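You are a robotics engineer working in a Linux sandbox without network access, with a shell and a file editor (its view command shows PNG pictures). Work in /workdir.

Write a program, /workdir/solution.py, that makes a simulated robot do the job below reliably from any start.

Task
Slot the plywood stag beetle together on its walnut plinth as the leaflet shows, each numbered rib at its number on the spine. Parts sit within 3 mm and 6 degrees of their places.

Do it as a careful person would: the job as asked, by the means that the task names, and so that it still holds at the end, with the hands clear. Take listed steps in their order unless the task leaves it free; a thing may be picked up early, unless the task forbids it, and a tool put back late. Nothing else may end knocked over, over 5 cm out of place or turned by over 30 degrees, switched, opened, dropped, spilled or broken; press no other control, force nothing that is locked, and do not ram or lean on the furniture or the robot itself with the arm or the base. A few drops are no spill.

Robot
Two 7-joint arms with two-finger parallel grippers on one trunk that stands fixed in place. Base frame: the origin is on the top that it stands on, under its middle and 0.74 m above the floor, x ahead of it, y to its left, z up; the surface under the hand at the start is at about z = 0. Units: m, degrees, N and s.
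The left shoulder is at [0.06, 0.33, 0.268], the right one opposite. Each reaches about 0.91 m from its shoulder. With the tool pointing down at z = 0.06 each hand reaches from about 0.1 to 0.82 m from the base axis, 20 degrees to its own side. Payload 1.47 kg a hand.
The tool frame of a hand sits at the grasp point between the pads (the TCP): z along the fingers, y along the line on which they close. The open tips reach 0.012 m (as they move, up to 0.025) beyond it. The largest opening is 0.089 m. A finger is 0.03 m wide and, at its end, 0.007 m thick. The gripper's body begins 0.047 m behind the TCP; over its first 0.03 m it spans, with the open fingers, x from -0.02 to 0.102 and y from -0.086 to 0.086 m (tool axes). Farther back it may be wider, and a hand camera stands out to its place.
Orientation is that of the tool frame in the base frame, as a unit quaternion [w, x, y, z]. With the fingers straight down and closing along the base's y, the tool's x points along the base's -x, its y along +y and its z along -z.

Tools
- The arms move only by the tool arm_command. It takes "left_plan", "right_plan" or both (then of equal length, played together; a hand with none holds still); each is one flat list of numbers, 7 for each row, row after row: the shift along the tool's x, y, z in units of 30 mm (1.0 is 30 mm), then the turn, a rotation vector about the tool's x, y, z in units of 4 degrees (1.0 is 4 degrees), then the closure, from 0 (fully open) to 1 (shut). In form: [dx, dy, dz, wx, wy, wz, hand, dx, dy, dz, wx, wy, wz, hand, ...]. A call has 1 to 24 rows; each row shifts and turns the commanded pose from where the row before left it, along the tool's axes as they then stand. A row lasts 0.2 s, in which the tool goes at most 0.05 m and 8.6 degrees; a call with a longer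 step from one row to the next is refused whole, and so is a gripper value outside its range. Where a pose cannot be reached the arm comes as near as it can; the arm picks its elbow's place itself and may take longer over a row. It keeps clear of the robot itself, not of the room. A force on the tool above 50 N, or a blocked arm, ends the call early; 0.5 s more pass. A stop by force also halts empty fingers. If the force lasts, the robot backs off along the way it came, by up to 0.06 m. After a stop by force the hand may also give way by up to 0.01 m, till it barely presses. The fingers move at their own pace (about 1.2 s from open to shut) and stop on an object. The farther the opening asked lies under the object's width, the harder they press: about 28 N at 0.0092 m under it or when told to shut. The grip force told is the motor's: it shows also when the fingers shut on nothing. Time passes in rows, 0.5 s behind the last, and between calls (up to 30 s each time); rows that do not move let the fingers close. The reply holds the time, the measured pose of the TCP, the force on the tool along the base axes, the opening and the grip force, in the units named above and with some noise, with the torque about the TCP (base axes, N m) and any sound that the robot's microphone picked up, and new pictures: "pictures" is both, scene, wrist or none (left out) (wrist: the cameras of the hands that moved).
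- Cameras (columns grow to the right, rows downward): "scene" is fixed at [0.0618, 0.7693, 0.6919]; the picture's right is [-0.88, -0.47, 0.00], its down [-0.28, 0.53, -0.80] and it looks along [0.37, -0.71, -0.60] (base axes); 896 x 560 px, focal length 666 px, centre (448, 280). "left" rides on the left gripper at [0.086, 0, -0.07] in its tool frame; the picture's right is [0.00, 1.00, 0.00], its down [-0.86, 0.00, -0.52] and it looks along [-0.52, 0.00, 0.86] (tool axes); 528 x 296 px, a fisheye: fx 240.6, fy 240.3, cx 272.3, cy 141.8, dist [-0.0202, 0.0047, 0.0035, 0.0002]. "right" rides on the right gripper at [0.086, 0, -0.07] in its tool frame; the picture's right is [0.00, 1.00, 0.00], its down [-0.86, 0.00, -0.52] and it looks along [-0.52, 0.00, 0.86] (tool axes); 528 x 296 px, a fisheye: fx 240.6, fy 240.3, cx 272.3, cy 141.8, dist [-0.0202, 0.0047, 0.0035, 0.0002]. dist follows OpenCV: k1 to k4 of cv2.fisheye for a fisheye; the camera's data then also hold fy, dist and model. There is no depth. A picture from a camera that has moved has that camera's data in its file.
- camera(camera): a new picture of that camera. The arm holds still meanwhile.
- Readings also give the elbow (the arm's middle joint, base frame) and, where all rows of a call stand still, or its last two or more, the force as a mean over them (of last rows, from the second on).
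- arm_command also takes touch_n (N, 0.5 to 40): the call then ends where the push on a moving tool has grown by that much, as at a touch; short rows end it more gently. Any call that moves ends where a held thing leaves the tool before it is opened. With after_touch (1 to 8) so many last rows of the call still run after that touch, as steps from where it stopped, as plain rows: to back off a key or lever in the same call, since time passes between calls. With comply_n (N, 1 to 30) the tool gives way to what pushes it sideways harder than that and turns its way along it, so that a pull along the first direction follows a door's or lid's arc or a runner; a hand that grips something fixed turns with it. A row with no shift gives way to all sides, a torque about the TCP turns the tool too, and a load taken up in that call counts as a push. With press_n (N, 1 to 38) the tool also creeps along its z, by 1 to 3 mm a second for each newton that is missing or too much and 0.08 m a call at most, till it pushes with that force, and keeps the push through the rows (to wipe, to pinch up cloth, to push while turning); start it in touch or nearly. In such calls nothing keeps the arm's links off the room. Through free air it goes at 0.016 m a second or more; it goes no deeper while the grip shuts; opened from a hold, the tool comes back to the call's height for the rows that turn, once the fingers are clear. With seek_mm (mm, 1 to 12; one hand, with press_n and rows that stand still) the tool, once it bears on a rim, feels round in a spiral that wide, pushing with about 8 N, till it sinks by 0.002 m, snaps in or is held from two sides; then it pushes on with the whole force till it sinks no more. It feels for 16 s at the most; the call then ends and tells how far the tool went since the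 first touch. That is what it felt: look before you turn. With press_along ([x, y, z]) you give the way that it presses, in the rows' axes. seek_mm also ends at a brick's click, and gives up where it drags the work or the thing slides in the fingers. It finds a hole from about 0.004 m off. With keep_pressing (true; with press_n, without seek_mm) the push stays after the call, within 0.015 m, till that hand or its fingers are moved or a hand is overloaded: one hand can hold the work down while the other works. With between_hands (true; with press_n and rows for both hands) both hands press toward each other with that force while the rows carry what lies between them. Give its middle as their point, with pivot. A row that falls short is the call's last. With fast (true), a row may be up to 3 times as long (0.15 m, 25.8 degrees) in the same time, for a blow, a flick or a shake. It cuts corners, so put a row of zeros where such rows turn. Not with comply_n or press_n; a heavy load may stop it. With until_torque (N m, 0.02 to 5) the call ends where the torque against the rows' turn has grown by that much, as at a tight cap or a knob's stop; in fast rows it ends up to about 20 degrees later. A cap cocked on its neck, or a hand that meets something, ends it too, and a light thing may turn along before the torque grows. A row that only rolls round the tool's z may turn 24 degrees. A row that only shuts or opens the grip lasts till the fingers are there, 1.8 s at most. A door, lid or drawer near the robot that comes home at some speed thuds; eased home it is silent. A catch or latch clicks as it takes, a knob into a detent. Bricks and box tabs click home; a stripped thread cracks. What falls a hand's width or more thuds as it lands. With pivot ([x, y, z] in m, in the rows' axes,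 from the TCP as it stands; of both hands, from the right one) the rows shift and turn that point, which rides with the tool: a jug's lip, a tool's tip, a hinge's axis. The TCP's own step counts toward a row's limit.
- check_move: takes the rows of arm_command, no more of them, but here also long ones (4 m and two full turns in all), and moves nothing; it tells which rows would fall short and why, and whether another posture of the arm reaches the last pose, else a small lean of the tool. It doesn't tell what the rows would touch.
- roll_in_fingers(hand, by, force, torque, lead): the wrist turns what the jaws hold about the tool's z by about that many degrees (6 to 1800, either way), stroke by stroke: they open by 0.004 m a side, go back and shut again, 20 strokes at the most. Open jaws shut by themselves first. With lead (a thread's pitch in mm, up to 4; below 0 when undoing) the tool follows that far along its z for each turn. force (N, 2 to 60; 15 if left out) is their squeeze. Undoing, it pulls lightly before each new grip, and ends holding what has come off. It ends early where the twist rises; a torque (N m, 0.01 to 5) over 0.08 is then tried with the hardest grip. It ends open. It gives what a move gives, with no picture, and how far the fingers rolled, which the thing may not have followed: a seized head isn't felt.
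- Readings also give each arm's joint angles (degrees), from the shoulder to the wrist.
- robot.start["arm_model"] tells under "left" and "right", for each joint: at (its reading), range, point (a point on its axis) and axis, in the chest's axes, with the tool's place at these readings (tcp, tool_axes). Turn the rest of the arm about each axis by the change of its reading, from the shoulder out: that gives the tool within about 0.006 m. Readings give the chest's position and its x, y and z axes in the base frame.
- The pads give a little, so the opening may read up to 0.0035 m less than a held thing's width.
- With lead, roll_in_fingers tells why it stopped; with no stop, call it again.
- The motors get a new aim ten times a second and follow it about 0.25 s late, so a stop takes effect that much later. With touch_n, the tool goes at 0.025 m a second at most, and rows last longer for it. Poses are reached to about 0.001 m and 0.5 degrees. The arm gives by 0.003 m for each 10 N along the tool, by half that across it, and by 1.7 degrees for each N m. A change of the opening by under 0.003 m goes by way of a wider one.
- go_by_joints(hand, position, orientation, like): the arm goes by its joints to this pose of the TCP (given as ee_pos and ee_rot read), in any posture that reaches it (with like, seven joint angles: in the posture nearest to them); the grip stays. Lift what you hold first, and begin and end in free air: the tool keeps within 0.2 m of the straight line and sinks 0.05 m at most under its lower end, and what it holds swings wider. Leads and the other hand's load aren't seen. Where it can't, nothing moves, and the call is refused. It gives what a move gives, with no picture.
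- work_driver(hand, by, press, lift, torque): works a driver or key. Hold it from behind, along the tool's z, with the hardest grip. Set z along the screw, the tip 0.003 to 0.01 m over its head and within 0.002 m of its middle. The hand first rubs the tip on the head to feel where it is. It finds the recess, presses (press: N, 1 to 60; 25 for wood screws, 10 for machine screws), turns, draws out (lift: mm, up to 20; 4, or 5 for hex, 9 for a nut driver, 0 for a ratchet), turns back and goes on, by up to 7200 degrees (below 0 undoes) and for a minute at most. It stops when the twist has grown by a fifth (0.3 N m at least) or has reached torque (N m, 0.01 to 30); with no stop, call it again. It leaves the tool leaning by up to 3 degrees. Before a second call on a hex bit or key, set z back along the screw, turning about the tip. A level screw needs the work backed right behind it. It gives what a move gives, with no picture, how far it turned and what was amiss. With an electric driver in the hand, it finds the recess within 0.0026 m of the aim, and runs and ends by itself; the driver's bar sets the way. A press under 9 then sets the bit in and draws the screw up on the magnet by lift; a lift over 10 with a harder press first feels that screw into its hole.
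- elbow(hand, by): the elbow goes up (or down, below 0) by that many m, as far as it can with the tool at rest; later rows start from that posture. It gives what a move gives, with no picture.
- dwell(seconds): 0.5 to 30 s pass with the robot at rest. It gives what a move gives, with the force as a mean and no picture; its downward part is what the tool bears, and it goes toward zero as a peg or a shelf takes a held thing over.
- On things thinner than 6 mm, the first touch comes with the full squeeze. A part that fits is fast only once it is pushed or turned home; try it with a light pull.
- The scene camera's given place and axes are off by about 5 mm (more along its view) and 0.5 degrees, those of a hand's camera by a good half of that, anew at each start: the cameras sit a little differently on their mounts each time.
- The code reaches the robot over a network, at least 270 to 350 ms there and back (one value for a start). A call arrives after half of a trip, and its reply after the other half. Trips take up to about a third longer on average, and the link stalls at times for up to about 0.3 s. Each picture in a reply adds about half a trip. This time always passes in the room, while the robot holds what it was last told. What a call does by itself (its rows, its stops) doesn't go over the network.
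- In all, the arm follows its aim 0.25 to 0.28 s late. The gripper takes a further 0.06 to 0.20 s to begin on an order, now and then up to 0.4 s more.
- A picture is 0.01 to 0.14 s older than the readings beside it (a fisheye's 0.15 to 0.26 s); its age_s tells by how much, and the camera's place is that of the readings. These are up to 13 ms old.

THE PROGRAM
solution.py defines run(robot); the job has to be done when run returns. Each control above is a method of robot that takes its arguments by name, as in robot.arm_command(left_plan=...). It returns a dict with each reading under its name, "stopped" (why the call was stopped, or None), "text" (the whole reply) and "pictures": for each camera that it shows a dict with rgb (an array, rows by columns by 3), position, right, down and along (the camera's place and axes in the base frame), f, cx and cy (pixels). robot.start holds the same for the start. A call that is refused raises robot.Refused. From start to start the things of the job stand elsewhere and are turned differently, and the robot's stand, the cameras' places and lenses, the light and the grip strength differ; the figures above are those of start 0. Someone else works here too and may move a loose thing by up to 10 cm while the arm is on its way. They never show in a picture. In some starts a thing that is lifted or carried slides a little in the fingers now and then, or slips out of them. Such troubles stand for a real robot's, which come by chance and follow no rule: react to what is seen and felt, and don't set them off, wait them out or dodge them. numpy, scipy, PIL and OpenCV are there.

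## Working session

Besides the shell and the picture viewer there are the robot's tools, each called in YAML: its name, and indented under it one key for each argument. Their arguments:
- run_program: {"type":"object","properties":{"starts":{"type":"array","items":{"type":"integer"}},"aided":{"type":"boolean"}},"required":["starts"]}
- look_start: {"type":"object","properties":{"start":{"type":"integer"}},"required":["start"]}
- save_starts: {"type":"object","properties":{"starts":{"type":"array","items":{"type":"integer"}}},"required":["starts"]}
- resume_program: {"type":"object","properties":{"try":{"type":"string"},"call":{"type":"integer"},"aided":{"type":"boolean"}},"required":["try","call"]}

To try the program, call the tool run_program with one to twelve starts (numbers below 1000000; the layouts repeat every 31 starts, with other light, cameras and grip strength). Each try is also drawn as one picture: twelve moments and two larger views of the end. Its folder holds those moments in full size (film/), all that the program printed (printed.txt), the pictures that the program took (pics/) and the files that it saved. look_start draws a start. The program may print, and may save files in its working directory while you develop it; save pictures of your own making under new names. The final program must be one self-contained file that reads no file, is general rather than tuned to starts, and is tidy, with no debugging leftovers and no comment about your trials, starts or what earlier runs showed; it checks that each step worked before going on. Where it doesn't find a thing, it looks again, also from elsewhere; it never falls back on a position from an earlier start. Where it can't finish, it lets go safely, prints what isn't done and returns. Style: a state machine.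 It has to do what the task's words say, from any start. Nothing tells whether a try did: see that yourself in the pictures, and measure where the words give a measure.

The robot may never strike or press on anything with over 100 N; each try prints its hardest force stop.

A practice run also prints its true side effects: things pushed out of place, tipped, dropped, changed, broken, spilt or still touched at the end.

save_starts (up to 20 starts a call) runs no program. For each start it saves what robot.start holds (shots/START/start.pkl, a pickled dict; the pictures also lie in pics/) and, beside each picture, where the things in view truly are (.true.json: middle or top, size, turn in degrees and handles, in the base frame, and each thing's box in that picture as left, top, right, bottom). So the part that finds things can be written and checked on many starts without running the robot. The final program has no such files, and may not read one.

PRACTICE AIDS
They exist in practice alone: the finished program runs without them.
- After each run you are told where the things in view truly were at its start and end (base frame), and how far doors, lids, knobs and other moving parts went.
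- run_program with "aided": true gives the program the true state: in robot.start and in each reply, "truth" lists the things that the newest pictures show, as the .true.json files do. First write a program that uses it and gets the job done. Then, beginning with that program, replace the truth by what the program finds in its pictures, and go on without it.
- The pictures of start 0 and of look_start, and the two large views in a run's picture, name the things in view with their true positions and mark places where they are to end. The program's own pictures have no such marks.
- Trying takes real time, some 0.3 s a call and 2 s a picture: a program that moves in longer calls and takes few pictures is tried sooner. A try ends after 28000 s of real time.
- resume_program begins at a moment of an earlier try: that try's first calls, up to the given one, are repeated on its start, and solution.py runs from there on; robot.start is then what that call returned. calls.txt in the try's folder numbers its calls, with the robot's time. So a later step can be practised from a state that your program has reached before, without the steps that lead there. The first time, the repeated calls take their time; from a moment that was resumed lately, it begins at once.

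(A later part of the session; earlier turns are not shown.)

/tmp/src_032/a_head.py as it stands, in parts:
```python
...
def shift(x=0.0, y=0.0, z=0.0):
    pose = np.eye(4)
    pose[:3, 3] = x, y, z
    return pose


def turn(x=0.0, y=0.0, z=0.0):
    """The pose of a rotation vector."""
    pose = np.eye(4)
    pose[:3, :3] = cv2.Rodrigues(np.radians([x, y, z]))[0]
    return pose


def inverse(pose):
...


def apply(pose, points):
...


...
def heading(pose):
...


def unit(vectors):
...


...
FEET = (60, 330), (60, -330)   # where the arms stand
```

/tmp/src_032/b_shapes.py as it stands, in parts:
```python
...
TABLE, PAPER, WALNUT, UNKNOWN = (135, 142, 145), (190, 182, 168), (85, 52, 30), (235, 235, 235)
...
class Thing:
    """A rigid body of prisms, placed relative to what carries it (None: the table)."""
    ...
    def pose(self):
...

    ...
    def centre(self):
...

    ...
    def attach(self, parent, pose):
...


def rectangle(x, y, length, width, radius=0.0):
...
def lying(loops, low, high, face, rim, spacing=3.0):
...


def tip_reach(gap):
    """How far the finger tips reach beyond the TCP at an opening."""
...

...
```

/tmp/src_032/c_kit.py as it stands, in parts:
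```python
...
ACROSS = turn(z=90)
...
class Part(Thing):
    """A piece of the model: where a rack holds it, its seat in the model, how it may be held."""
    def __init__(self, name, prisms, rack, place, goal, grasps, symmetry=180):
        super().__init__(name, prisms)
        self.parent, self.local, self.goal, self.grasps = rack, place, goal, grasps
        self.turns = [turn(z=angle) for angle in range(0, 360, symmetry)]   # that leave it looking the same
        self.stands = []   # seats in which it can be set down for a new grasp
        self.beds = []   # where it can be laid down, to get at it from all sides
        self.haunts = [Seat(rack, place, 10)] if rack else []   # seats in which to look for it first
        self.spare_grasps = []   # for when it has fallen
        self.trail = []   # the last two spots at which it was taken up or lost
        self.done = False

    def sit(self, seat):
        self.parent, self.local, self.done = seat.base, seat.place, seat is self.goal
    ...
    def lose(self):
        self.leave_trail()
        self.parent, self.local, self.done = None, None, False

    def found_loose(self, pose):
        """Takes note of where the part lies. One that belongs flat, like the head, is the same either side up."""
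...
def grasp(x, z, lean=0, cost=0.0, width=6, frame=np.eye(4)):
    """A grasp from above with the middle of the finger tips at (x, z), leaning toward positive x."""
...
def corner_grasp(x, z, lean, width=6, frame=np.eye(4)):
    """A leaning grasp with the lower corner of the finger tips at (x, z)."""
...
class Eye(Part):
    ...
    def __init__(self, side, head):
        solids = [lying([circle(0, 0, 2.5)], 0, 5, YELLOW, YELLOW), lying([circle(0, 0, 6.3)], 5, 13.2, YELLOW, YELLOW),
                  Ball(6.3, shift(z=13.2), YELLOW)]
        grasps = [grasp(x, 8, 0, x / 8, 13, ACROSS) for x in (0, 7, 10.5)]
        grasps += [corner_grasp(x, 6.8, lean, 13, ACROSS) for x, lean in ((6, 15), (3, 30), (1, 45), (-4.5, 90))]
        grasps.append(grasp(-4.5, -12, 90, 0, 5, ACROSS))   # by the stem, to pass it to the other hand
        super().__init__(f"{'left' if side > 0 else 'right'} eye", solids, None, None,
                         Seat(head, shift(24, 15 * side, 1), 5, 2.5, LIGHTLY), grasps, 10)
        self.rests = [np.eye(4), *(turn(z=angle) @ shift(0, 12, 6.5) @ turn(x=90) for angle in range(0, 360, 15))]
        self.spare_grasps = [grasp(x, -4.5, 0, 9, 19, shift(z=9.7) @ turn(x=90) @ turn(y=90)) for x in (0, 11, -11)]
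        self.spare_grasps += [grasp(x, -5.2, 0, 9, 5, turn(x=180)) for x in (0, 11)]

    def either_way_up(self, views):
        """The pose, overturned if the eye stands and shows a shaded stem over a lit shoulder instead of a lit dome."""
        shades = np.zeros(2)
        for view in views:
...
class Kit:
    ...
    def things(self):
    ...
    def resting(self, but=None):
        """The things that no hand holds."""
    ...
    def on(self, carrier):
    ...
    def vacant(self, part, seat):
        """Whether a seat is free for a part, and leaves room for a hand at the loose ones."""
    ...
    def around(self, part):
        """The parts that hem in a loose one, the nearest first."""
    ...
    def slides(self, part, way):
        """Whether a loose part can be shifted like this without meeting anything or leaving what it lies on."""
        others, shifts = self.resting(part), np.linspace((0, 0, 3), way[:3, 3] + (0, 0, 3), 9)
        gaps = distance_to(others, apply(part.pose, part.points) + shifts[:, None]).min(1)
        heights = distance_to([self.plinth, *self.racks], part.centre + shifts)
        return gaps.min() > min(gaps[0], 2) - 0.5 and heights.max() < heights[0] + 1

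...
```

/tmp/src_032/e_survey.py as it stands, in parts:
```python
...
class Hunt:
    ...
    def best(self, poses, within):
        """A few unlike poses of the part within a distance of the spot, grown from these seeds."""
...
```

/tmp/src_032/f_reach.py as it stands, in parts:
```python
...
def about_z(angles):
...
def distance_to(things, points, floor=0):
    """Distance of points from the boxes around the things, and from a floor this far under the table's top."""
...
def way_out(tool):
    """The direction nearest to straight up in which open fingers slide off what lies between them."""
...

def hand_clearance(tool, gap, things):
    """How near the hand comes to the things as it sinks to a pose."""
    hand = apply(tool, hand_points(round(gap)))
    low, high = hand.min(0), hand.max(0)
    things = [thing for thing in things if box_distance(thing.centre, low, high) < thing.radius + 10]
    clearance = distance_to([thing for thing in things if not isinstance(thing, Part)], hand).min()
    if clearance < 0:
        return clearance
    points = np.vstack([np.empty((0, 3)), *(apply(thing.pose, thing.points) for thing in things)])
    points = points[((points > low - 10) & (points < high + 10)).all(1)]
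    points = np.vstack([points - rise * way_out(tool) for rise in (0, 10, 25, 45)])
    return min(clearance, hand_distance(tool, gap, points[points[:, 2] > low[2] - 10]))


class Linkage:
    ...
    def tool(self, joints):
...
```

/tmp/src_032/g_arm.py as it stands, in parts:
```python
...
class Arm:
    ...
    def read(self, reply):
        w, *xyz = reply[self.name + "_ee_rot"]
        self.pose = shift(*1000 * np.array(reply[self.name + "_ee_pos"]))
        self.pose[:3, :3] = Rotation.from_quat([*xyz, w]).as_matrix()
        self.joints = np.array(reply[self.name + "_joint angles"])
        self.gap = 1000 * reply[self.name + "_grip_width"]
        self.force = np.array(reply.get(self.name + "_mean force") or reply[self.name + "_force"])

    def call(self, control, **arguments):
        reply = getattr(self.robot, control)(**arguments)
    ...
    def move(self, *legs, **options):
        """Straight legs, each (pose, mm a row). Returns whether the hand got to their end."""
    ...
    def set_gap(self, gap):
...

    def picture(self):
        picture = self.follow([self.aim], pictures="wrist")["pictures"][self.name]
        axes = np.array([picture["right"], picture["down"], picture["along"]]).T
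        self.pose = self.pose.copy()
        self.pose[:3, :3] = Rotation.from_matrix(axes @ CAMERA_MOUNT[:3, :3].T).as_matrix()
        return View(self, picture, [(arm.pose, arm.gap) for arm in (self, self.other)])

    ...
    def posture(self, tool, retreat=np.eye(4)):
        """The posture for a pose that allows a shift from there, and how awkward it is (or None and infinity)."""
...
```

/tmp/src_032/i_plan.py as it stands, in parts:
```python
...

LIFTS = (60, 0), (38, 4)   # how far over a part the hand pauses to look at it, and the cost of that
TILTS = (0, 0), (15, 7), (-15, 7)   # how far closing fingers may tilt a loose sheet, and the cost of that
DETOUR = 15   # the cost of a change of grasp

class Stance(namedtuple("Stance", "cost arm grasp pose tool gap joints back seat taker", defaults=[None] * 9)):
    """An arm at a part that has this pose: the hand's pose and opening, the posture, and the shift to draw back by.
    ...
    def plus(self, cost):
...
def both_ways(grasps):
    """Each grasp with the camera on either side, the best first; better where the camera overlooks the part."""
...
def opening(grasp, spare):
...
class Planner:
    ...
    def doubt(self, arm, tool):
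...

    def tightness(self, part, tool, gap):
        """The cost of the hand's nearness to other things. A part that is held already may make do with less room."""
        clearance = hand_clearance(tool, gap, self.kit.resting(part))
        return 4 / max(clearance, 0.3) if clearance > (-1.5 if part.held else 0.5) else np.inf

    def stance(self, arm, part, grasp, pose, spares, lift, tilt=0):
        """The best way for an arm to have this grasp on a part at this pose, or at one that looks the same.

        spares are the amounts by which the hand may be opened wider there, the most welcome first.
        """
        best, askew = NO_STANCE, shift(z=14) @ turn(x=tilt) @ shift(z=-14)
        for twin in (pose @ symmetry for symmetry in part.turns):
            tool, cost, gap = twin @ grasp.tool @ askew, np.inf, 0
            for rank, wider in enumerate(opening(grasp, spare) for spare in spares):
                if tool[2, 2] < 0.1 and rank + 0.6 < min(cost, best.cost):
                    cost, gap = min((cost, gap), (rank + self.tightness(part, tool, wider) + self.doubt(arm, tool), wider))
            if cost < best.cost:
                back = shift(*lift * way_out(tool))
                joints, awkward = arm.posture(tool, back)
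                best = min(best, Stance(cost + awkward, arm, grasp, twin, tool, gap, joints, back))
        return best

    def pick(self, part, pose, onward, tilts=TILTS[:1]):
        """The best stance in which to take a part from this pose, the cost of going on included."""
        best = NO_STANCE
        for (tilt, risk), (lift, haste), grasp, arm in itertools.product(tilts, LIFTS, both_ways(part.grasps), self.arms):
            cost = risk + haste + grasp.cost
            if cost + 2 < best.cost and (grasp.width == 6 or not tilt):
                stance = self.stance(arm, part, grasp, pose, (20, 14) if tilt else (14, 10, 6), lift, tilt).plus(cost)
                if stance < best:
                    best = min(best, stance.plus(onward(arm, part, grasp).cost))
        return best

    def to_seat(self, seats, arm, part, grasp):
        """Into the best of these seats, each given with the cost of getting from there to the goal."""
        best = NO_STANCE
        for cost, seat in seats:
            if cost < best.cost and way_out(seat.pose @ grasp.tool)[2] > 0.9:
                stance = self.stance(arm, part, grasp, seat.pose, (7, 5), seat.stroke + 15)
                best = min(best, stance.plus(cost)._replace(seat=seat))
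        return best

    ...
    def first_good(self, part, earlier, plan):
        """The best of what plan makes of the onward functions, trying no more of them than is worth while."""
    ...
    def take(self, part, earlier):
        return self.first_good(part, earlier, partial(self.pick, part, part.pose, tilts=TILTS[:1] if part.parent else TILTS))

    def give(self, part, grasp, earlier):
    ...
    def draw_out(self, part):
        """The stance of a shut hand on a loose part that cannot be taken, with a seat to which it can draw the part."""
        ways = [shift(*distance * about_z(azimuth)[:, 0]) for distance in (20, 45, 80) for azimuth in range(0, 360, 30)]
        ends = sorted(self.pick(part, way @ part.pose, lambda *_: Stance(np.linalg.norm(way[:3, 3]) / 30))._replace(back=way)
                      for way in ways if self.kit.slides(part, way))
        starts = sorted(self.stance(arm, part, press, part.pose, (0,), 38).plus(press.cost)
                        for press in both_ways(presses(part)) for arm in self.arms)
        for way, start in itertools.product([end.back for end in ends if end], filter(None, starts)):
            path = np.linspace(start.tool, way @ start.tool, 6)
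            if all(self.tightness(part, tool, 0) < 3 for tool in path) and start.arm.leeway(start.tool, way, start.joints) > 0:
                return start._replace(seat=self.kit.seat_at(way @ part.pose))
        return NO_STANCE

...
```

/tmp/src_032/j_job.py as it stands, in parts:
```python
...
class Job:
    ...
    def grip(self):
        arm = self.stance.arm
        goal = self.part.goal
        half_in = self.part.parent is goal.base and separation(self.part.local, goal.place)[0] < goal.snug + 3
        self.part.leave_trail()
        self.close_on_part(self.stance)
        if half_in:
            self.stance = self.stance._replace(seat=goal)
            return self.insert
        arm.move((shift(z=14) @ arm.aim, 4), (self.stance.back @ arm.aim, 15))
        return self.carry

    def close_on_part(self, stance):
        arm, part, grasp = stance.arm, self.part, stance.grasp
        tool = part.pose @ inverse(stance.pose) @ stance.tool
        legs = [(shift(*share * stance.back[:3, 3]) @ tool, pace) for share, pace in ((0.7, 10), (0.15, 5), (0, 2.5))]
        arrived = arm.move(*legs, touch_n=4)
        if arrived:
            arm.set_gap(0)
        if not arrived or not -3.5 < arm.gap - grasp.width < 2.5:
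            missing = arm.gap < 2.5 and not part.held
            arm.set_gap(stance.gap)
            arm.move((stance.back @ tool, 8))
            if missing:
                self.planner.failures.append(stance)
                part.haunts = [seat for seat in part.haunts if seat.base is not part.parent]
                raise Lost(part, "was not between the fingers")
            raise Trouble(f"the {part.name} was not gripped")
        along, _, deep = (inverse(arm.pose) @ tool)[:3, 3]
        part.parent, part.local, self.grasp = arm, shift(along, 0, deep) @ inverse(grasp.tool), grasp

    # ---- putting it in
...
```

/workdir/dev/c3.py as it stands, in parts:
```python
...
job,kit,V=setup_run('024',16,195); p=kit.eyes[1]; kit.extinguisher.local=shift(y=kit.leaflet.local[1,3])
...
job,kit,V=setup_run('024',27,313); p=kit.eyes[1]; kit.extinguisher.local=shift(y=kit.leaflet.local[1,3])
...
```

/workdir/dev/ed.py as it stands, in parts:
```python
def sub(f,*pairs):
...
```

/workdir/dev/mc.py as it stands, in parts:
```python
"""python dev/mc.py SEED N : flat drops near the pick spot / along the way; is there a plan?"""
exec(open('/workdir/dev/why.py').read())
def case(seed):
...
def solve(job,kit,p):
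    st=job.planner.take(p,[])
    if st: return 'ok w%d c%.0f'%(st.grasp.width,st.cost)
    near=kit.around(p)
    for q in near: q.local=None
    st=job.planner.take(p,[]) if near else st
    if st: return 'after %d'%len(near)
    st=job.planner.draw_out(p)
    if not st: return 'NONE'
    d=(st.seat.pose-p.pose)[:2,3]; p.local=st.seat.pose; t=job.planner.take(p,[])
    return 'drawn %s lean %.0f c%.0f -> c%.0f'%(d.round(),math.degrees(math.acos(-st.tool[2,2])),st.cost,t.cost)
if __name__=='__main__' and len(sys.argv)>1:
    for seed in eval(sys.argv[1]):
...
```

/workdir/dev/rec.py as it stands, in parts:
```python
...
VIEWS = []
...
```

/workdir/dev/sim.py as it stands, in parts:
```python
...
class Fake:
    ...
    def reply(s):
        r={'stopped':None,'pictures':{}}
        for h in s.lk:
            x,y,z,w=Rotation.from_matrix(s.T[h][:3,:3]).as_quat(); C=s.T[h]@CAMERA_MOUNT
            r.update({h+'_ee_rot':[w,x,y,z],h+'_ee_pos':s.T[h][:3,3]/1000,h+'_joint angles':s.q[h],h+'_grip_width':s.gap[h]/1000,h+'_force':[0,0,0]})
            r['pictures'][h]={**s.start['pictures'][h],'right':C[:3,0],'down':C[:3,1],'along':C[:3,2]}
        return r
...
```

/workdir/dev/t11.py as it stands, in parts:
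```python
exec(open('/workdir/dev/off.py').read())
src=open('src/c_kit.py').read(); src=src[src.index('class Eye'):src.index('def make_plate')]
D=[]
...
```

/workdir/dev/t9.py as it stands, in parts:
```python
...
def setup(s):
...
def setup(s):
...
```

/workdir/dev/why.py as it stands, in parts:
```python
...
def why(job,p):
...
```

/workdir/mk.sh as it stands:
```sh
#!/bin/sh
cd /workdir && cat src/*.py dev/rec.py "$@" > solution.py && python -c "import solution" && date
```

View /workdir/pics/ortho.png

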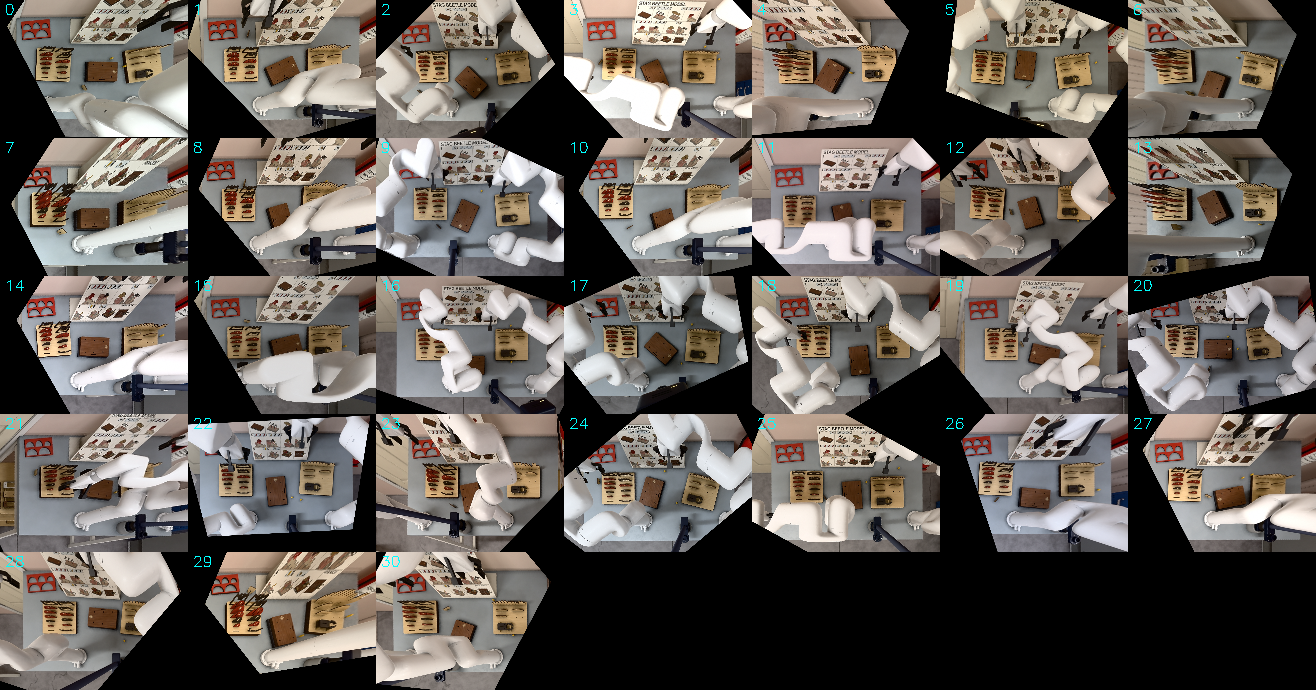

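```bash
cd /workdir; cat > dev/mc2.py <<'E'
"""python dev/mc2.py SEEDS : eye/neck moved by someone (even seeds) or eye dropped (odd); is there a plan?"""
exec(open('/workdir/dev/why.py').read())
def case(seed):
    r=np.random.default_rng(seed); s=int(r.integers(31)); job,kit=setup(s)
    p=[*kit.eyes,kit.neck][r.integers(3-seed%2)]; k=kit.parts.index(p)
    if s==7: kit.plinth.local=shift(0,-26)@kit.plinth.local
    for q in kit.parts[:k]: q.sit(q.goal)
    T0=p.pose; a,b=p.centre[:2],apply(p.goal.pose,p.middle)[:2]; p.lose()
    for _ in range(2000):
        if seed%2==0:
            c=a+r.uniform(40,100)*about_z(r.uniform(0,360))[:2,0]; T=shift(*c)@turn(z=r.uniform(-30,30))@shift(*-a)@T0
        else:
            c=a+(b-a)*(r.random()*0.8 if r.random()<0.4 else 0)+r.normal(0,55,2); T=shift(*c)@p.rests[r.integers(1,25)]
            for slab in (*kit.racks,kit.plinth):
                if (np.abs(apply(inverse(slab.pose),(*c,0))[:2])<slab.high[:2]-6).all(): T=shift(z=slab.high[2])@T
        L=kit.leaflet.pose[:3,3]
        if c[0]>L[0] and abs(c[1]-L[1])<225: continue
        if distance_to(kit.things(),apply(shift(z=0.5)@T,p.points),np.inf).min()>(0.3 if seed%2 else 10) and min(np.linalg.norm(apply(T,p.points)[:,:2]-f,axis=1).min() for f in (*FEET,(0,0)))>74: break
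    p.found_loose(T); return s,job,kit,p
def solve(job,kit,p):
    st=job.planner.take(p,[])
    if st: return 'ok w%d c%.0f'%(st.grasp.width,st.cost)
    near=kit.around(p)
    for q in near: q.local=None
    st=job.planner.take(p,[]) if near else st
    if st: return 'after %d'%len(near)
    return 'NONE'
if __name__=='__main__' and len(sys.argv)>1:
    for seed in eval(sys.argv[1]):
        t0=time.time(); s,job,kit,p=case(seed); print(seed,s,p.name,p.centre.round(),apply(inverse(kit.plinth.pose),p.centre).round(),solve(job,kit,p),'%.0fs'%(time.time()-t0),flush=True)
E
export OMP_NUM_THREADS=1 OPENBLAS_NUM_THREADS=1
(timeout 500 python dev/mc2.py "range(0,600,2)" > /tmp/m0.txt 2>&1 & timeout 500 python dev/mc2.py "range(1,600,2)" > /tmp/m1.txt 2>&1; wait); wc -l /tmp/m0.txt /tmp/m1.txt; grep -v " ok " /tmp/m0.txt /tmp/m1.txt
```

```text
  230 /tmp/m0.txt
   23 /tmp/m1.txt
  253 total
/tmp/m0.txt:116 7 left eye [221.  80.  10.] [158. -23.  10.] NONE 58s
/tmp/m0.txt:154 9 right eye [ 559. -355.   10.] [-374.  128.   10.] NONE 24s
/tmp/m0.txt:186 0 right eye [ 284. -241.   10.] [169. -23.  10.] NONE 56s
/tmp/m0.txt:212 0 right eye [ 296. -247.   10.] [175. -11.  10.] NONE 46s
/tmp/m0.txt:312 0 right eye [ 329. -211.   10.] [139.  21.  10.] NONE 65s
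/tmp/m0.txt:342 24 right eye [446. 205.  10.] [180. -15.  10.] NONE 45s
/tmp/m1.txt:5 20 right eye [306.  65.   7.] [130.  -7.   7.] NONE 22s
/tmp/m1.txt:27 0 right eye [ 286. -199.    7.] [128. -22.   7.] NONE 23s
/tmp/m1.txt:41 20 right eye [316.  66.   7.] [129.   3.   7.] NONE 22s
```

```bash
cd /workdir; cat > /tmp/ed1.py <<'E'
exec(open('/workdir/dev/ed.py').read())
sub('f_reach.py',('''def hand_clearance(tool, gap, things):
    """How near the hand comes to the things as it sinks to a pose."""''','''def way_back(tool):
    """The direction in which a hand draws back along its fingers, as it must from under an overhang."""
    return -tool[:3, 2]


def hand_clearance(tool, gap, things, way=way_out):
    """How near the hand comes to the things on its way to and from a pose."""'''),
('points - rise * way_out(tool) for','points - rise * way(tool) for'))
sub('i_plan.py',('''LIFTS = (60, 0), (38, 4)   # how far over a part the hand pauses to look at it, and the cost of that
TILTS = (0, 0), (15, 7), (-15, 7)   # how far closing fingers may tilt a loose sheet, and the cost of that
''','''# how far off a part the hand pauses to look at it, how far the closing fingers tilt it, and which way the hand leaves
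Manner = namedtuple("Manner", "lift cost tilt way", defaults=[0, 0, way_out])
PLAINLY = [Manner(60), Manner(38, 4)]
TILTING = [Manner(plain.lift, plain.cost + 7, tilt) for tilt in (15, -15) for plain in PLAINLY]
FROM_THE_SIDE = [Manner(120, 12, 0, way_back)]
'''),
('''    def tightness(self, part, tool, gap):''','''    def tightness(self, part, tool, gap, way=way_out):'''),
('hand_clearance(tool, gap, self.kit.resting(part))','hand_clearance(tool, gap, self.kit.resting(part) + part.bumps, way)'),
('def stance(self, arm, part, grasp, pose, spares, lift, tilt=0):','def stance(self, arm, part, grasp, pose, spares, manner):'),
('turn(x=tilt)','turn(x=manner.tilt)'),
('''                    cost, gap = min((cost, gap), (rank + self.tightness(part, tool, wider) + self.doubt(arm, tool), wider))
''','''                    risk = self.tightness(part, tool, wider, manner.way) + self.doubt(arm, tool)
                    cost, gap = min((cost, gap), (rank + risk, wider))
'''),
('shift(*lift * way_out(tool))','shift(*manner.lift * manner.way(tool))'),
('onward, tilts=TILTS[:1]):','onward, manners=PLAINLY):'),
('''        for (tilt, risk), (lift, haste), grasp, arm in itertools.product(tilts, LIFTS, both_ways(part.grasps), self.arms):
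            cost = risk + haste + grasp.cost
            if cost + 2 < best.cost and (grasp.width == 6 or not tilt):
                stance = self.stance(arm, part, grasp, pose, (20, 14) if tilt else (14, 10, 6), lift, tilt).plus(cost)
''','''        for manner, grasp, arm in itertools.product(manners, both_ways(part.grasps), self.arms):
            cost = manner.cost + grasp.cost
            if cost + 2 < best.cost and (grasp.width == 6 or not manner.tilt):
                stance = self.stance(arm, part, grasp, pose, (20, 14) if manner.tilt else (14, 10, 6), manner).plus(cost)
'''),
('(7, 5), seat.stroke + 15)','(7, 5), Manner(seat.stroke + 15))'),
('''        return self.first_good(part, earlier, partial(self.pick, part, part.pose, tilts=TILTS[:1] if part.parent else TILTS))
''','''        manners = PLAINLY + ([] if part.parent else FROM_THE_SIDE if part in self.kit.eyes else TILTING)
        return self.first_good(part, earlier, partial(self.pick, part, part.pose, manners=manners))
'''),
('(0,), 38).plus','(0,), Manner(38)).plus'))
sub('c_kit.py',('''        self.done = False

    def sit''','''        self.bumps = []   # unseen things that a finger has met beside it
        self.done = False

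    def sit'''),
('self.parent, self.local, self.done = None, None, False','self.parent, self.local, self.bumps, self.done = None, None, [], False'),
('''turn(x=180)) for x in (0, 11)]
''','''turn(x=180)) for x in (0, 11)]
        self.spare_grasps += [corner_grasp(-1.5, 6.8, 64, 13, ACROSS)]
        self.spare_grasps += [corner_grasp(-4, -5, 64, width, shift(z=9.7) @ turn(x=90) @ turn(z=yaw))._replace(cost=12)
                              for yaw, width in ((0, 19), (90, 13), (-90, 13))]
'''),
('others, shifts = self.resting(part), np','others, shifts = self.resting(part) + part.bumps, np'))
sub('g_arm.py',('''reply[self.name + "_force"])
''','''reply[self.name + "_force"])
        self.torque = np.array(reply[self.name + "_wrist_torque"])
'''),
('''    def picture(self):''','''    def bump(self):
        """A block that stands for what a finger tip has just come down on. The torque tells which finger it is."""
        side, tip = np.sign(self.torque @ np.cross(self.pose[:3, 1], (0, 0, 1))), tip_reach(self.gap)
        block = Thing("obstacle", [lying([rectangle(0, side * (self.gap / 2 + 15), 50, 30)], tip, tip + 6, UNKNOWN, UNKNOWN)])
        block.attach(None, self.pose)
        return block

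    def picture(self):'''))
sub('j_job.py',('''            arm.set_gap(0)
        if not arrived or not -3.5 < arm.gap - grasp.width < 2.5:
            missing = arm.gap < 2.5 and not part.held
''','''            arm.set_gap(0)
        elif arm.stopped and not part.parent:
            part.bumps.append(arm.bump())
        if not arrived or not -3.5 < arm.gap - grasp.width < 2.5:
            missing = arm.gap < 2.5 and not part.held if part.parent else arrived
'''),
('''        part.parent, part.local, self.grasp = arm, shift(along, 0, deep) @ inverse(grasp.tool), grasp
''','''        part.parent, part.local, part.bumps = arm, shift(along, 0, deep) @ inverse(grasp.tool), []
        self.grasp = grasp
'''))
E
python /tmp/ed1.py; export OMP_NUM_THREADS=1 OPENBLAS_NUM_THREADS=1
(timeout 500 python dev/mc2.py "116,154,186,212,312,342" > /tmp/m0.txt 2>&1 & timeout 500 python dev/mc2.py "5,27,41" > /tmp/m1.txt 2>&1; wait); cat /tmp/m0.txt /tmp/m1.txt
```

```text
116 7 left eye [221.  80.  10.] [158. -23.  10.] ok w13 c17 18s
154 9 right eye [ 559. -355.   10.] [-374.  128.   10.] ok w13 c15 4s
186 0 right eye [ 284. -241.   10.] [169. -23.  10.] ok w13 c22 22s
212 0 right eye [ 296. -247.   10.] [175. -11.  10.] ok w13 c21 17s
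312 0 right eye [ 329. -211.   10.] [139.  21.  10.] ok w13 c21 22s
342 24 right eye [446. 205.  10.] [180. -15.  10.] ok w13 c19 18s
5 20 right eye [306.  65.   7.] [130.  -7.   7.] NONE 38s
27 0 right eye [ 286. -199.    7.] [128. -22.   7.] NONE 37s
41 20 right eye [316.  66.   7.] [129.   3.   7.] NONE 39s
```

```bash
cd /workdir; cat > /tmp/ed2.py <<'E'
exec(open('/workdir/dev/ed.py').read())
sub('c_kit.py',('((0, 19), (90, 13), (-90, 13))','((0, 19), (90, 13), (180, 19), (270, 13))'))
E
python /tmp/ed2.py; cat > /tmp/w.py <<'E'
__name__='x'
exec(open('/workdir/dev/mc2.py').read())
for seed in eval(sys.argv[1]):
    s,job,kit,p=case(seed); print(seed,p.centre.round(),'axis in plinth',(inverse(kit.plinth.pose)@p.pose)[:3,2],'plinth',heading(kit.plinth.pose))
    for g in both_ways(p.grasps[-4:]):
        tool=p.pose@g.tool; gap=opening(g,6); c=hand_clearance(tool,gap,kit.resting(p),way_back)
        if tool[2,0]<0: continue
        worst=min(kit.resting(p),key=lambda t:hand_clearance(tool,gap,[t],way_back)).name
        print('  w',g.width,(inverse(kit.plinth.pose)@tool)[:3,2],'table %.1f'%hand_clearance(tool,gap,[]),'clear %.1f'%c,worst,[arm.posture(tool,shift(*120*way_back(tool)))[1] for arm in job.arms])
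E
python /tmp/w.py 5,27,41
```

```text
5 [306.  65.   7.] axis in plinth [ 0.97 -0.26  0.  ] plinth -90.0
  w 19 [-0.23 -0.87  0.44] table -120.4 clear -120.4 leaflet [inf, inf]
  w 13 [-0.87  0.23  0.44] table -120.3 clear -120.3 leaflet [inf, inf]
  w 19 [0.23 0.87 0.44] table -120.4 clear -120.4 leaflet [inf, inf]
  w 13 [ 0.87 -0.23  0.44] table -120.3 clear -120.3 leaflet [inf, inf]
27 [ 286. -199.    7.] axis in plinth [0.48 0.87 0.  ] plinth -91.0
  w 19 [ 0.79 -0.44  0.44] table -120.4 clear -120.4 leaflet [inf, inf]
  w 13 [-0.44 -0.79  0.44] table -120.3 clear -120.3 leaflet [inf, inf]
  w 19 [-0.79  0.44  0.44] table -120.4 clear -120.4 leaflet [inf, inf]
  w 13 [0.44 0.79 0.44] table -120.3 clear -120.3 leaflet [inf, inf]
41 [316.  66.   7.] axis in plinth [-0.5   0.87  0.  ] plinth -90.0
  w 19 [0.78 0.45 0.44] table -120.4 clear -120.4 leaflet [inf, inf]
  w 13 [ 0.45 -0.78  0.44] table -120.3 clear -120.3 leaflet [inf, inf]
  w 19 [-0.78 -0.45  0.44] table -120.4 clear -120.4 leaflet [inf, inf]
  w 13 [-0.45  0.78  0.44] table -120.3 clear -120.3 leaflet [inf, inf]
```

```bash
cd /workdir; sed -i 's/tool=p.pose@g.tool;/tool=p.pose@turn(z=180)@g.tool;/' /tmp/w.py; cat >> /tmp/w.py <<'E'
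    for g in both_ways(p.grasps[-4:]):
        print('  bed',g.width,[job.planner.to_seat([(0,b) for b in p.beds if kit.vacant(p,b)],arm,p,g).cost for arm in job.arms])
E
python /tmp/w.py 5,27,41
```

```text
5 [306.  65.   7.] axis in plinth [ 0.97 -0.26  0.  ] plinth -90.0
  w 19 [ 0.23  0.87 -0.44] table 1.5 clear -5.8 narrow leg arch [np.float64(2.493193210994145), inf]
  w 13 [-0.87  0.23 -0.44] table 1.5 clear -5.9 rack of the spine [inf, inf]
  w 19 [-0.23 -0.87 -0.44] table 1.5 clear -4.6 plinth [inf, inf]
  w 13 [ 0.87 -0.23 -0.44] table 1.5 clear -5.9 rib 5 [np.float64(4.047272663477171), inf]
  bed 19 [np.float64(4.017095475468674), np.float64(3.595168127223807)]
  bed 19 [np.float64(5.891746706692266), np.float64(6.833687378298031)]
  bed 13 [np.float64(4.164698742420694), np.float64(3.7978398135390363)]
  bed 13 [inf, inf]
  bed 19 [np.float64(4.026297370375335), np.float64(3.6661282966909483)]
  bed 19 [np.float64(5.89193460750146), np.float64(6.78667748560275)]
  bed 13 [np.float64(4.174460760015812), np.float64(3.7692137913693053)]
  bed 13 [inf, inf]
27 [ 286. -199.    7.] axis in plinth [0.48 0.87 0.  ] plinth -91.0
  w 19 [-0.79  0.44 -0.44] table 1.5 clear -5.8 rack of the spine [inf, inf]
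  w 13 [-0.44 -0.79 -0.44] table 1.5 clear -5.9 rack of the spine [inf, np.float64(3.1913773411017496)]
  w 19 [ 0.79 -0.44 -0.44] table 1.5 clear -5.8 rib 5 [np.float64(2.8067143387769917), np.float64(3.974575191653063)]
  w 13 [ 0.44  0.79 -0.44] table 1.5 clear -5.9 narrow leg arch [inf, inf]
  bed 19 [np.float64(2.9685764547101887), np.float64(3.4644118667289776)]
  bed 19 [np.float64(9.665421810787219), np.float64(5.91694824614986)]
  bed 13 [np.float64(3.0429882729284965), np.float64(3.5936588146041304)]
  bed 13 [inf, inf]
  bed 19 [np.float64(3.108117683613164), np.float64(3.409146077867667)]
  bed 19 [np.float64(9.905993801404666), np.float64(5.9299565932337055)]
  bed 13 [np.float64(3.2548948241094635), np.float64(3.575575396494169)]
  bed 13 [inf, inf]
41 [316.  66.   7.] axis in plinth [-0.5   0.87  0.  ] plinth -90.0
  w 19 [-0.78 -0.45 -0.44] table 1.5 clear -5.8 rack of the spine [inf, np.float64(2.481097462418946)]
  w 13 [ 0.45 -0.78 -0.44] table 1.5 clear -5.9 narrow leg arch [inf, inf]
  w 19 [ 0.78  0.45 -0.44] table 1.5 clear -5.8 rib 7 [inf, inf]
  w 13 [-0.45  0.78 -0.44] table 1.5 clear -2.9 plinth [inf, inf]
  bed 19 [np.float64(4.017095475468674), np.float64(3.595168127223807)]
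  bed 19 [np.float64(5.891746706692266), np.float64(6.833687378298031)]
  bed 13 [np.float64(4.164698742420694), np.float64(3.7978398135390363)]
  bed 13 [inf, inf]
  bed 19 [np.float64(4.026297370375335), np.float64(3.6661282966909483)]
  bed 19 [np.float64(5.89193460750146), np.float64(6.78667748560275)]
  bed 13 [np.float64(4.174460760015812), np.float64(3.7692137913693053)]
  bed 13 [inf, inf]
```

```bash
cd /workdir; cat > /tmp/w2.py <<'E'
__name__='x'
exec(open('/workdir/dev/mc2.py').read())
for seed in eval(sys.argv[1]):
    s,job,kit,p=case(seed)
    beds=partial(job.planner.to_seat,[(0,b) for b in p.beds if kit.vacant(p,b)][:1])
    st=job.planner.pick(p,p.pose,lambda *_:Stance(0),PLAINLY+FROM_THE_SIDE)
    d=[distance_to([t],p.centre[None],np.inf).min().round() for t in (kit.plinth,*kit.racks,kit.leaflet)]
    print(seed,s,p.centre.round(),apply(inverse(kit.plinth.pose),p.centre).round(),np.array(d),[q.name for q in kit.around(p)],'ok c%.0f'%st.cost if st else 'NONE',flush=True)
E
export OMP_NUM_THREADS=1 OPENBLAS_NUM_THREADS=1
(timeout 400 python /tmp/w2.py "range(1,800,4)" > /tmp/m0.txt 2>&1 & timeout 400 python /tmp/w2.py "range(3,800,4)" > /tmp/m1.txt 2>&1; wait); cat /tmp/m0.txt /tmp/m1.txt | wc -l; grep -h NONE /tmp/m0.txt /tmp/m1.txt
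```

```text
234
5 20 [306.  65.   7.] [130.  -7.   7.] [ 16. 292. 105. 215.] [] NONE
41 20 [316.  66.   7.] [129.   3.   7.] [ 15. 290. 105. 204.] [] NONE
49 1 [340. 136.  30.] [42.  5. 30.] [  6. 219. 162. 187.] [] NONE
73 25 [223. 169.  30.] [25.  3. 30.] [  6. 238. 144. 255.] [] NONE
121 8 [ 98. 143.   7.] [147. -25.   7.] [ 33. 254. 218. 429.] [] NONE
177 21 [258. 197.  30.] [-29.  46.  30.] [  6. 208. 168. 273.] [] NONE
193 19 [335.  25.   7.] [-151. -101.    7.] [ 44. 380.  12. 183.] [] NONE
317 6 [200. -62.  30.] [ 14. -26.  31.] [  7. 137. 225. 324.] [] NONE
337 10 [123. 135.  30.] [ 81. -11.  31.] [  7. 290. 198. 408.] [] NONE
345 9 [ 330. -171.   30.] [-89.  53.  30.] [  6. 227. 157. 197.] [] NONE
27 0 [ 286. -199.    7.] [128. -22.   7.] [ 14. 368.  74. 244.] [] NONE
163 13 [ 232. -177.    6.] [129.  23.   6.] [ 15. 286. 148. 296.] [] NONE
267 17 [223.  85.   7.] [124. -10.   7.] [ 10. 274. 102. 306.] [] NONE
295 5 [ 331. -117.   30.] [39. 35. 30.] [  6. 188. 213. 200.] [] NONE
355 15 [364.  79.   7.] [128.   3.   7.] [ 14. 326.  55. 153.] [] NONE
359 15 [355.   3.  22.] [200. -25.  22.] [ 87. 402.   6. 161.] ['title plate'] NONE
403 20 [251. 208.  30.] [-13. -62.  30.] [  6. 151. 253. 271.] [] NONE
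447 14 [ 422. -291.    7.] [503. 131.   7.] [392. 692.  12. 288.] [] NONE
463 21 [204. 168.   7.] [-63.  97.   7.] [ 20. 239. 145. 325.] [] NONE
```

```bash
cd /workdir; cat > /tmp/ed3.py <<'E'
exec(open('/workdir/dev/ed.py').read())
sub('j_job.py',('''        arm = self.stance.arm
        goal = self.part.goal
''','''        arm, back, goal = self.stance.arm, self.stance.back, self.part.goal
'''),
('arm.move((shift(z=14) @ arm.aim, 4), (self.stance.back @ arm.aim, 15))','arm.move((shift(*14 * unit(back[:3, 3])) @ arm.aim, 4), (back @ arm.aim, 15))'))
E
python /tmp/ed3.py; sed -i "s/h+'_force':\[0,0,0\]/h+'_force':[0,0,0],h+'_wrist_torque':[0,0,0]/" dev/sim.py; cat dev/rec.py; cat dev/e41.py; grep -n "TILTS\|LIFTS" dev/*.py src/*.py
```

```text
# ---- dev only: recorder
import pickle, time, traceback
np.set_printoptions(suppress=True, precision=2, linewidth=200)
VIEWS = []
_view_init = View.__init__
def _rec_init(self, arm, picture, hands):
    _view_init(self, arm, picture, hands)
    k = arm.kit
    state = {t.name: (getattr(t.parent, 'name', None), t.local) for t in (k.plinth, *k.racks, k.leaflet, *k.parts)}
    VIEWS.append(dict(picture={n: picture[n] for n in ('rgb', 'f', 'fy', 'cx', 'cy', 'dist')}, hand=arm.name, hands=hands, tag=TAG[0], state=state,
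                      cams={a.name: a.camera.local for a in (arm, arm.other)}, truth=LAST[0].get('truth'), call=CALLS[0]))
View.__init__ = _rec_init
TAG = ['']; LAST = [None]; CALLS = [0]; LOG = open('log.txt', 'w')
_call = Arm.call
def _rec_call(self, control, **a):
    try:
        r = _call(self, control, **a)
    except self.robot.Refused as e:
        print('   REFUSED', control, e, a, file=LOG, flush=True); raise
    LAST[0] = r; CALLS[0] += 1
    extra = [l for l in r['text'].split('\n') if not l.startswith(('left_', 'right_', 'chest', 'time', 'left joints', 'right joints', 'picture'))]
    opts = {k: v for k, v in a.items() if k in ('touch_n', 'press_n', 'seek_mm', 'comply_n', 'pictures')}
    print('   #%d t=%.0f %s %s %s at' % (CALLS[0], r['time'], self.name[0], 'go' if control[0] == 'g' else 'r%d' % (len(a.get(self.name + '_plan', [])) // 7), opts or ''),
          self.pose[:3, 3].round(1), 'err', ((self.pose - self.aim)[:3, 3] if control[0] != 'g' else self.pose[:3, 3] - 1000 * np.array(a['position'])).round(1),
          'F', self.force.round(1), *(['rot', rotation_vector(self.pose @ inverse(AIM[0])).round(2)] if 'touch_n' in a and AIM else []), 'gap %.1f' % self.gap, self.joints.round() if control[0] == 'g' else '', *extra, file=LOG, flush=True)
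    return r
Arm.call = _rec_call
AIM = []
_lower = Arm.lower
def _rec_lower(self, target, *a):
    AIM.append(target)
    try: return _lower(self, target, *a)
    finally: AIM.clear()
Arm.lower = _rec_lower
def dump():
    pickle.dump(VIEWS, open('views.pkl', 'wb'))
_fit_run = Fit.run
def _rec_run(self, *a, **k):
    _fit_run(self, *a, **k)
    if not QUIET[0]:
        moved = ['%s %s' % (getattr(b, 'name', 'cam'), (np.r_[apply(inverse(o) @ b.local, b.middle) - b.middle, rotation_vector(inverse(o) @ b.local)]).round(1)) for b, o in self.origins.items()]
        print('     fit v%d' % (len(VIEWS) - 1), '%.2f' % self.support(), '|', *moved, '|', *['%s %d/%d' % (t.name, m.sum(), len(m)) for t, m in self.agreement.items() if t in self.origins], file=LOG, flush=True)
    return self
Fit.run = _rec_run
QUIET = [0]
_settle = Scout.settle
def _rec_settle(self, views, thing, *a, **k):
    QUIET[0] = 1
    try: f = _settle(self, views, thing, *a, **k)
    finally: QUIET[0] = 0
    if len(views) < 3 or f.evidence() > 0:
        print('     settle v%d' % (len(VIEWS) - 1), thing.name, len(views), '%.2f %.0f' % (f.support(), f.evidence()), thing.pose[:3, 3].round(1), rotation_vector(thing.pose).round(), file=LOG, flush=True)
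    return f
Scout.settle = _rec_settle
def _traced(name):
    f = getattr(Job, name)
    def g(self, *a, **k):
        TAG[0] = '%s %s' % (name, self.part.name if self.part else '')
        print('==', TAG[0], file=LOG, flush=True)
        return f(self, *a, **k)
    g.__name__ = name
    setattr(Job, name, g)
for _n in ('survey', 'pick', 'carry', 'insert', 'choose', 'verify', 'recover', 'align', 'release', 'search', 'hand_over', 'finish', 'approach', 'grip', 'review', 'give_up', 'draw_plinth', 'draw_out'):
    if hasattr(Job, _n): _traced(_n)
_run = run
def run(robot):
    try: _run(robot)
    finally: dump()

# dev: lets some parts fall once, to try the recovery
_grip=Job.grip; DROPPED=set(); RNG=[]
def grip(self):
    arm=self.stance.arm; nxt=_grip(self); p=self.part
    if not RNG: RNG.append(np.random.default_rng(int(1e4*abs(arm.robot.start['left_ee_pos'][0]+arm.robot.start['right_ee_pos'][1]))))
    rng=RNG[0]
    if nxt==self.carry and p.name not in DROPPED:
        DROPPED.add(p.name)
        if rng.random()<(0.8 if 'rail' in p.name else 0.12 if 'rib' in p.name else 0.3):
            a=rng.uniform(0,6.3); far=rng.choice([0,5,12,25])
            arm.move((shift(far*np.cos(a),far*np.sin(a),rng.choice([5,30,50]))@arm.aim@turn(x=rng.normal(0,7),y=rng.normal(0,8)),15))
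            print('DROP',p.name,'call',CALLS[0],'view',len(VIEWS)); arm.set_gap(self.grasp.width+5); arm.set_gap(0)
    return nxt
Job.grip=grip
_found=Part.found_loose
def found(self,pose):
    _found(self,pose); print('  found',self.name,self.centre.round(),'tilt %.0f'%np.degrees(np.arccos(np.clip(self.pose[2,2],-1,1))),'view',len(VIEWS))
Part.found_loose=found
```

```bash
cd /workdir; cat > dev/e45.py <<'E'

_bump=Arm.bump
def bump(self):
    b=_bump(self); print('  bump',self.force,self.torque,self.torque@np.cross(self.pose[:3,1],(0,0,1)),'tcp',self.pose[:3,3].round(),'block',b.centre.round()); return b
Arm.bump=bump
_found=Part.found_loose
def found(self,pose):
    _found(self,pose); print('  found',self.name,self.centre.round(),'tilt %.0f'%np.degrees(np.arccos(np.clip(self.pose[2,2],-1,1))),'view',len(VIEWS))
Part.found_loose=found
E
./mk.sh dev/e45.py
```

```text
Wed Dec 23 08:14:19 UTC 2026
```

run_program:
  starts: [181,187]

```text
start 181: the program ran to its end; ended at 1334 s after 555 calls; force stops 0; side effects: none; picture: runs/033_start181/film.png
truly, at the start (base frame, m): walnut plinth middle [0.224, 0.182, 0.012], turned -96.0 degrees; wide leg arch middle [0.47, 0.416, 0.036], turned -93.0 degrees; medium leg arch middle [0.481, 0.542, 0.035], turned -93.0 degrees; narrow leg arch middle [0.43, 0.418, 0.035], turned -93.0 degrees; shell rib middle [0.311, 0.55, 0.022], turned -93.0 degrees; shell rib middle [0.31, 0.424, 0.026], turned -93.0 degrees; shell rib middle [0.379, 0.547, 0.03], turned -93.0 degrees; shell rib middle [0.447, 0.543, 0.032], turned -93.0 degrees; shell rib middle [0.39, 0.42, 0.033], turned -93.0 degrees; shell rib middle [0.413, 0.545, 0.032], turned -93.0 degrees; chest rib middle [0.35, 0.422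, 0.028], turned -93.0 degrees; chest rib middle [0.345, 0.549, 0.026], turned -93.0 degrees; neck piece middle [0.214, 0.478, 0.012], turned -40.0 degrees; feeler piece middle [0.271, 0.426, 0.023], turned -93.0 degrees; spine piece middle [0.463, -0.156, 0.042], turned -90.0 degrees; wing rail middle [0.418, -0.093, 0.026], turned -90.0 degrees
truly, at the end (base frame, m): walnut plinth middle [0.224, 0.182, 0.012], turned -96.0 degrees; wide leg arch middle [0.231, 0.253, 0.042], turned 174.0 degrees; medium leg arch middle [0.225, 0.188, 0.041], turned 174.0 degrees; narrow leg arch middle [0.218, 0.117, 0.041], turned 174.0 degrees; shell rib middle [0.234, 0.286, 0.088], turned 175.0 degrees; shell rib middle [0.232, 0.264, 0.092], turned 174.0 degrees; shell rib middle [0.23, 0.242, 0.095], turned 174.0 degrees; shell rib middle [0.228, 0.221, 0.097], turned 174.0 degrees; shell rib middle [0.226, 0.199, 0.098], turned -6.0 degrees; shell rib middle [0.224, 0.177, 0.097], turned -3.0 degrees; chest rib middle [0.221, 0.151, 0.094], turned 177.0 degrees; chest rib middle [0.219, 0.129, 0.092], turned 177.0 degrees; neck piece middle [0.217, 0.105, 0.08], turned 175.0 degrees; feeler piece middle [0.215, 0.081, 0.115], turned -5.0 degrees; spine piece middle [0.224, 0.177, 0.082], turned -95.0 degrees; wing rail middle [0.249, 0.229, 0.108], turned -95.0 degrees
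  found right eye [207. -92.  10.] tilt 0 view 19
  found left eye [ 290. -333.    6.] tilt 90 view 22
  found neck [214. 478.  12.] tilt 0 view 25
Trouble: the left arm finds no clear way
The beetle is complete.

start 187: the program ran to its end; ended at 2085 s after 1009 calls; force stops 0; side effects: none; picture: runs/033_start187/film.png
truly, at the start (base frame, m): walnut plinth middle [0.318, 0.172, 0.012], turned -66.0 degrees; wide leg arch middle [0.461, 0.422, 0.036], turned -90.0 degrees; medium leg arch middle [0.465, 0.548, 0.035], turned -90.0 degrees; narrow leg arch middle [0.421, 0.422, 0.035], turned -90.0 degrees; shell rib middle [0.295, 0.548, 0.022], turned -90.0 degrees; shell rib middle [0.301, 0.422, 0.026], turned -90.0 degrees; shell rib middle [0.363, 0.548, 0.03], turned -90.0 degrees; shell rib middle [0.431, 0.548, 0.032], turned -90.0 degrees; shell rib middle [0.381, 0.422, 0.033], turned -90.0 degrees; shell rib middle [0.397, 0.548, 0.032], turned -90.0 degrees; chest rib middle [0.341, 0.422, 0.028], turned -90.0 degrees; chest rib middle [0.329, 0.548, 0.026], turned -90.0 degrees; neck piece middle [0.602, 0.431, 0.012], turned 167.0 degrees; feeler piece middle [0.261, 0.422, 0.023], turned -90.0 degrees; spine piece middle [0.463, -0.157, 0.042], turned -90.0 degrees; wing rail middle [0.418, -0.093, 0.026], turned -90.0 degrees
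truly, at the end (base frame, m): walnut plinth middle [0.318, 0.172, 0.012], turned -66.0 degrees; wide leg arch middle [0.289, 0.237, 0.042], turned -156.0 degrees; medium leg arch middle [0.315, 0.177, 0.041], turned 24.0 degrees; narrow leg arch middle [0.344, 0.112, 0.041], turned 24.0 degrees; shell rib middle [0.275, 0.267, 0.088], turned 23.0 degrees; shell rib middle [0.284, 0.247, 0.092], turned -156.0 degrees; shell rib middle [0.293, 0.227, 0.095], turned -156.0 degrees; shell rib middle [0.302, 0.207, 0.097], turned 24.0 degrees; shell rib middle [0.311, 0.187, 0.098], turned 24.0 degrees; shell rib middle [0.32, 0.167, 0.097], turned 24.0 degrees; chest rib middle [0.33, 0.143, 0.094], turned -159.0 degrees; chest rib middle [0.339, 0.123, 0.092], turned -156.0 degrees; neck piece middle [0.349, 0.101, 0.08], turned -156.0 degrees; feeler piece middle [0.261, 0.422, 0.023], turned -90.0 degrees; spine piece middle [0.319, 0.167, 0.082], turned -66.0 degrees; wing rail middle [0.316, 0.225, 0.108], turned -66.0 degrees
  found right eye [ 228. -154.   10.] tilt 0 view 19
  found left eye [223. -56.  10.] tilt 0 view 22
  found neck [602. 431.  12.] tilt 0 view 24
Trouble: the head does not go in
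Trouble: the title plate does not go in
Trouble: the title plate does not go in
Trouble: the title plate does not go in
Trouble: the title plate does not go in
Trouble: the title plate does not go in
Trouble: the title plate does not go in
Trouble: the title plate does not go in
Trouble: the title plate does not go in
Trouble: the title plate does not go in
Trouble: the title plate does not go in
Not done: title plate, feeler
```

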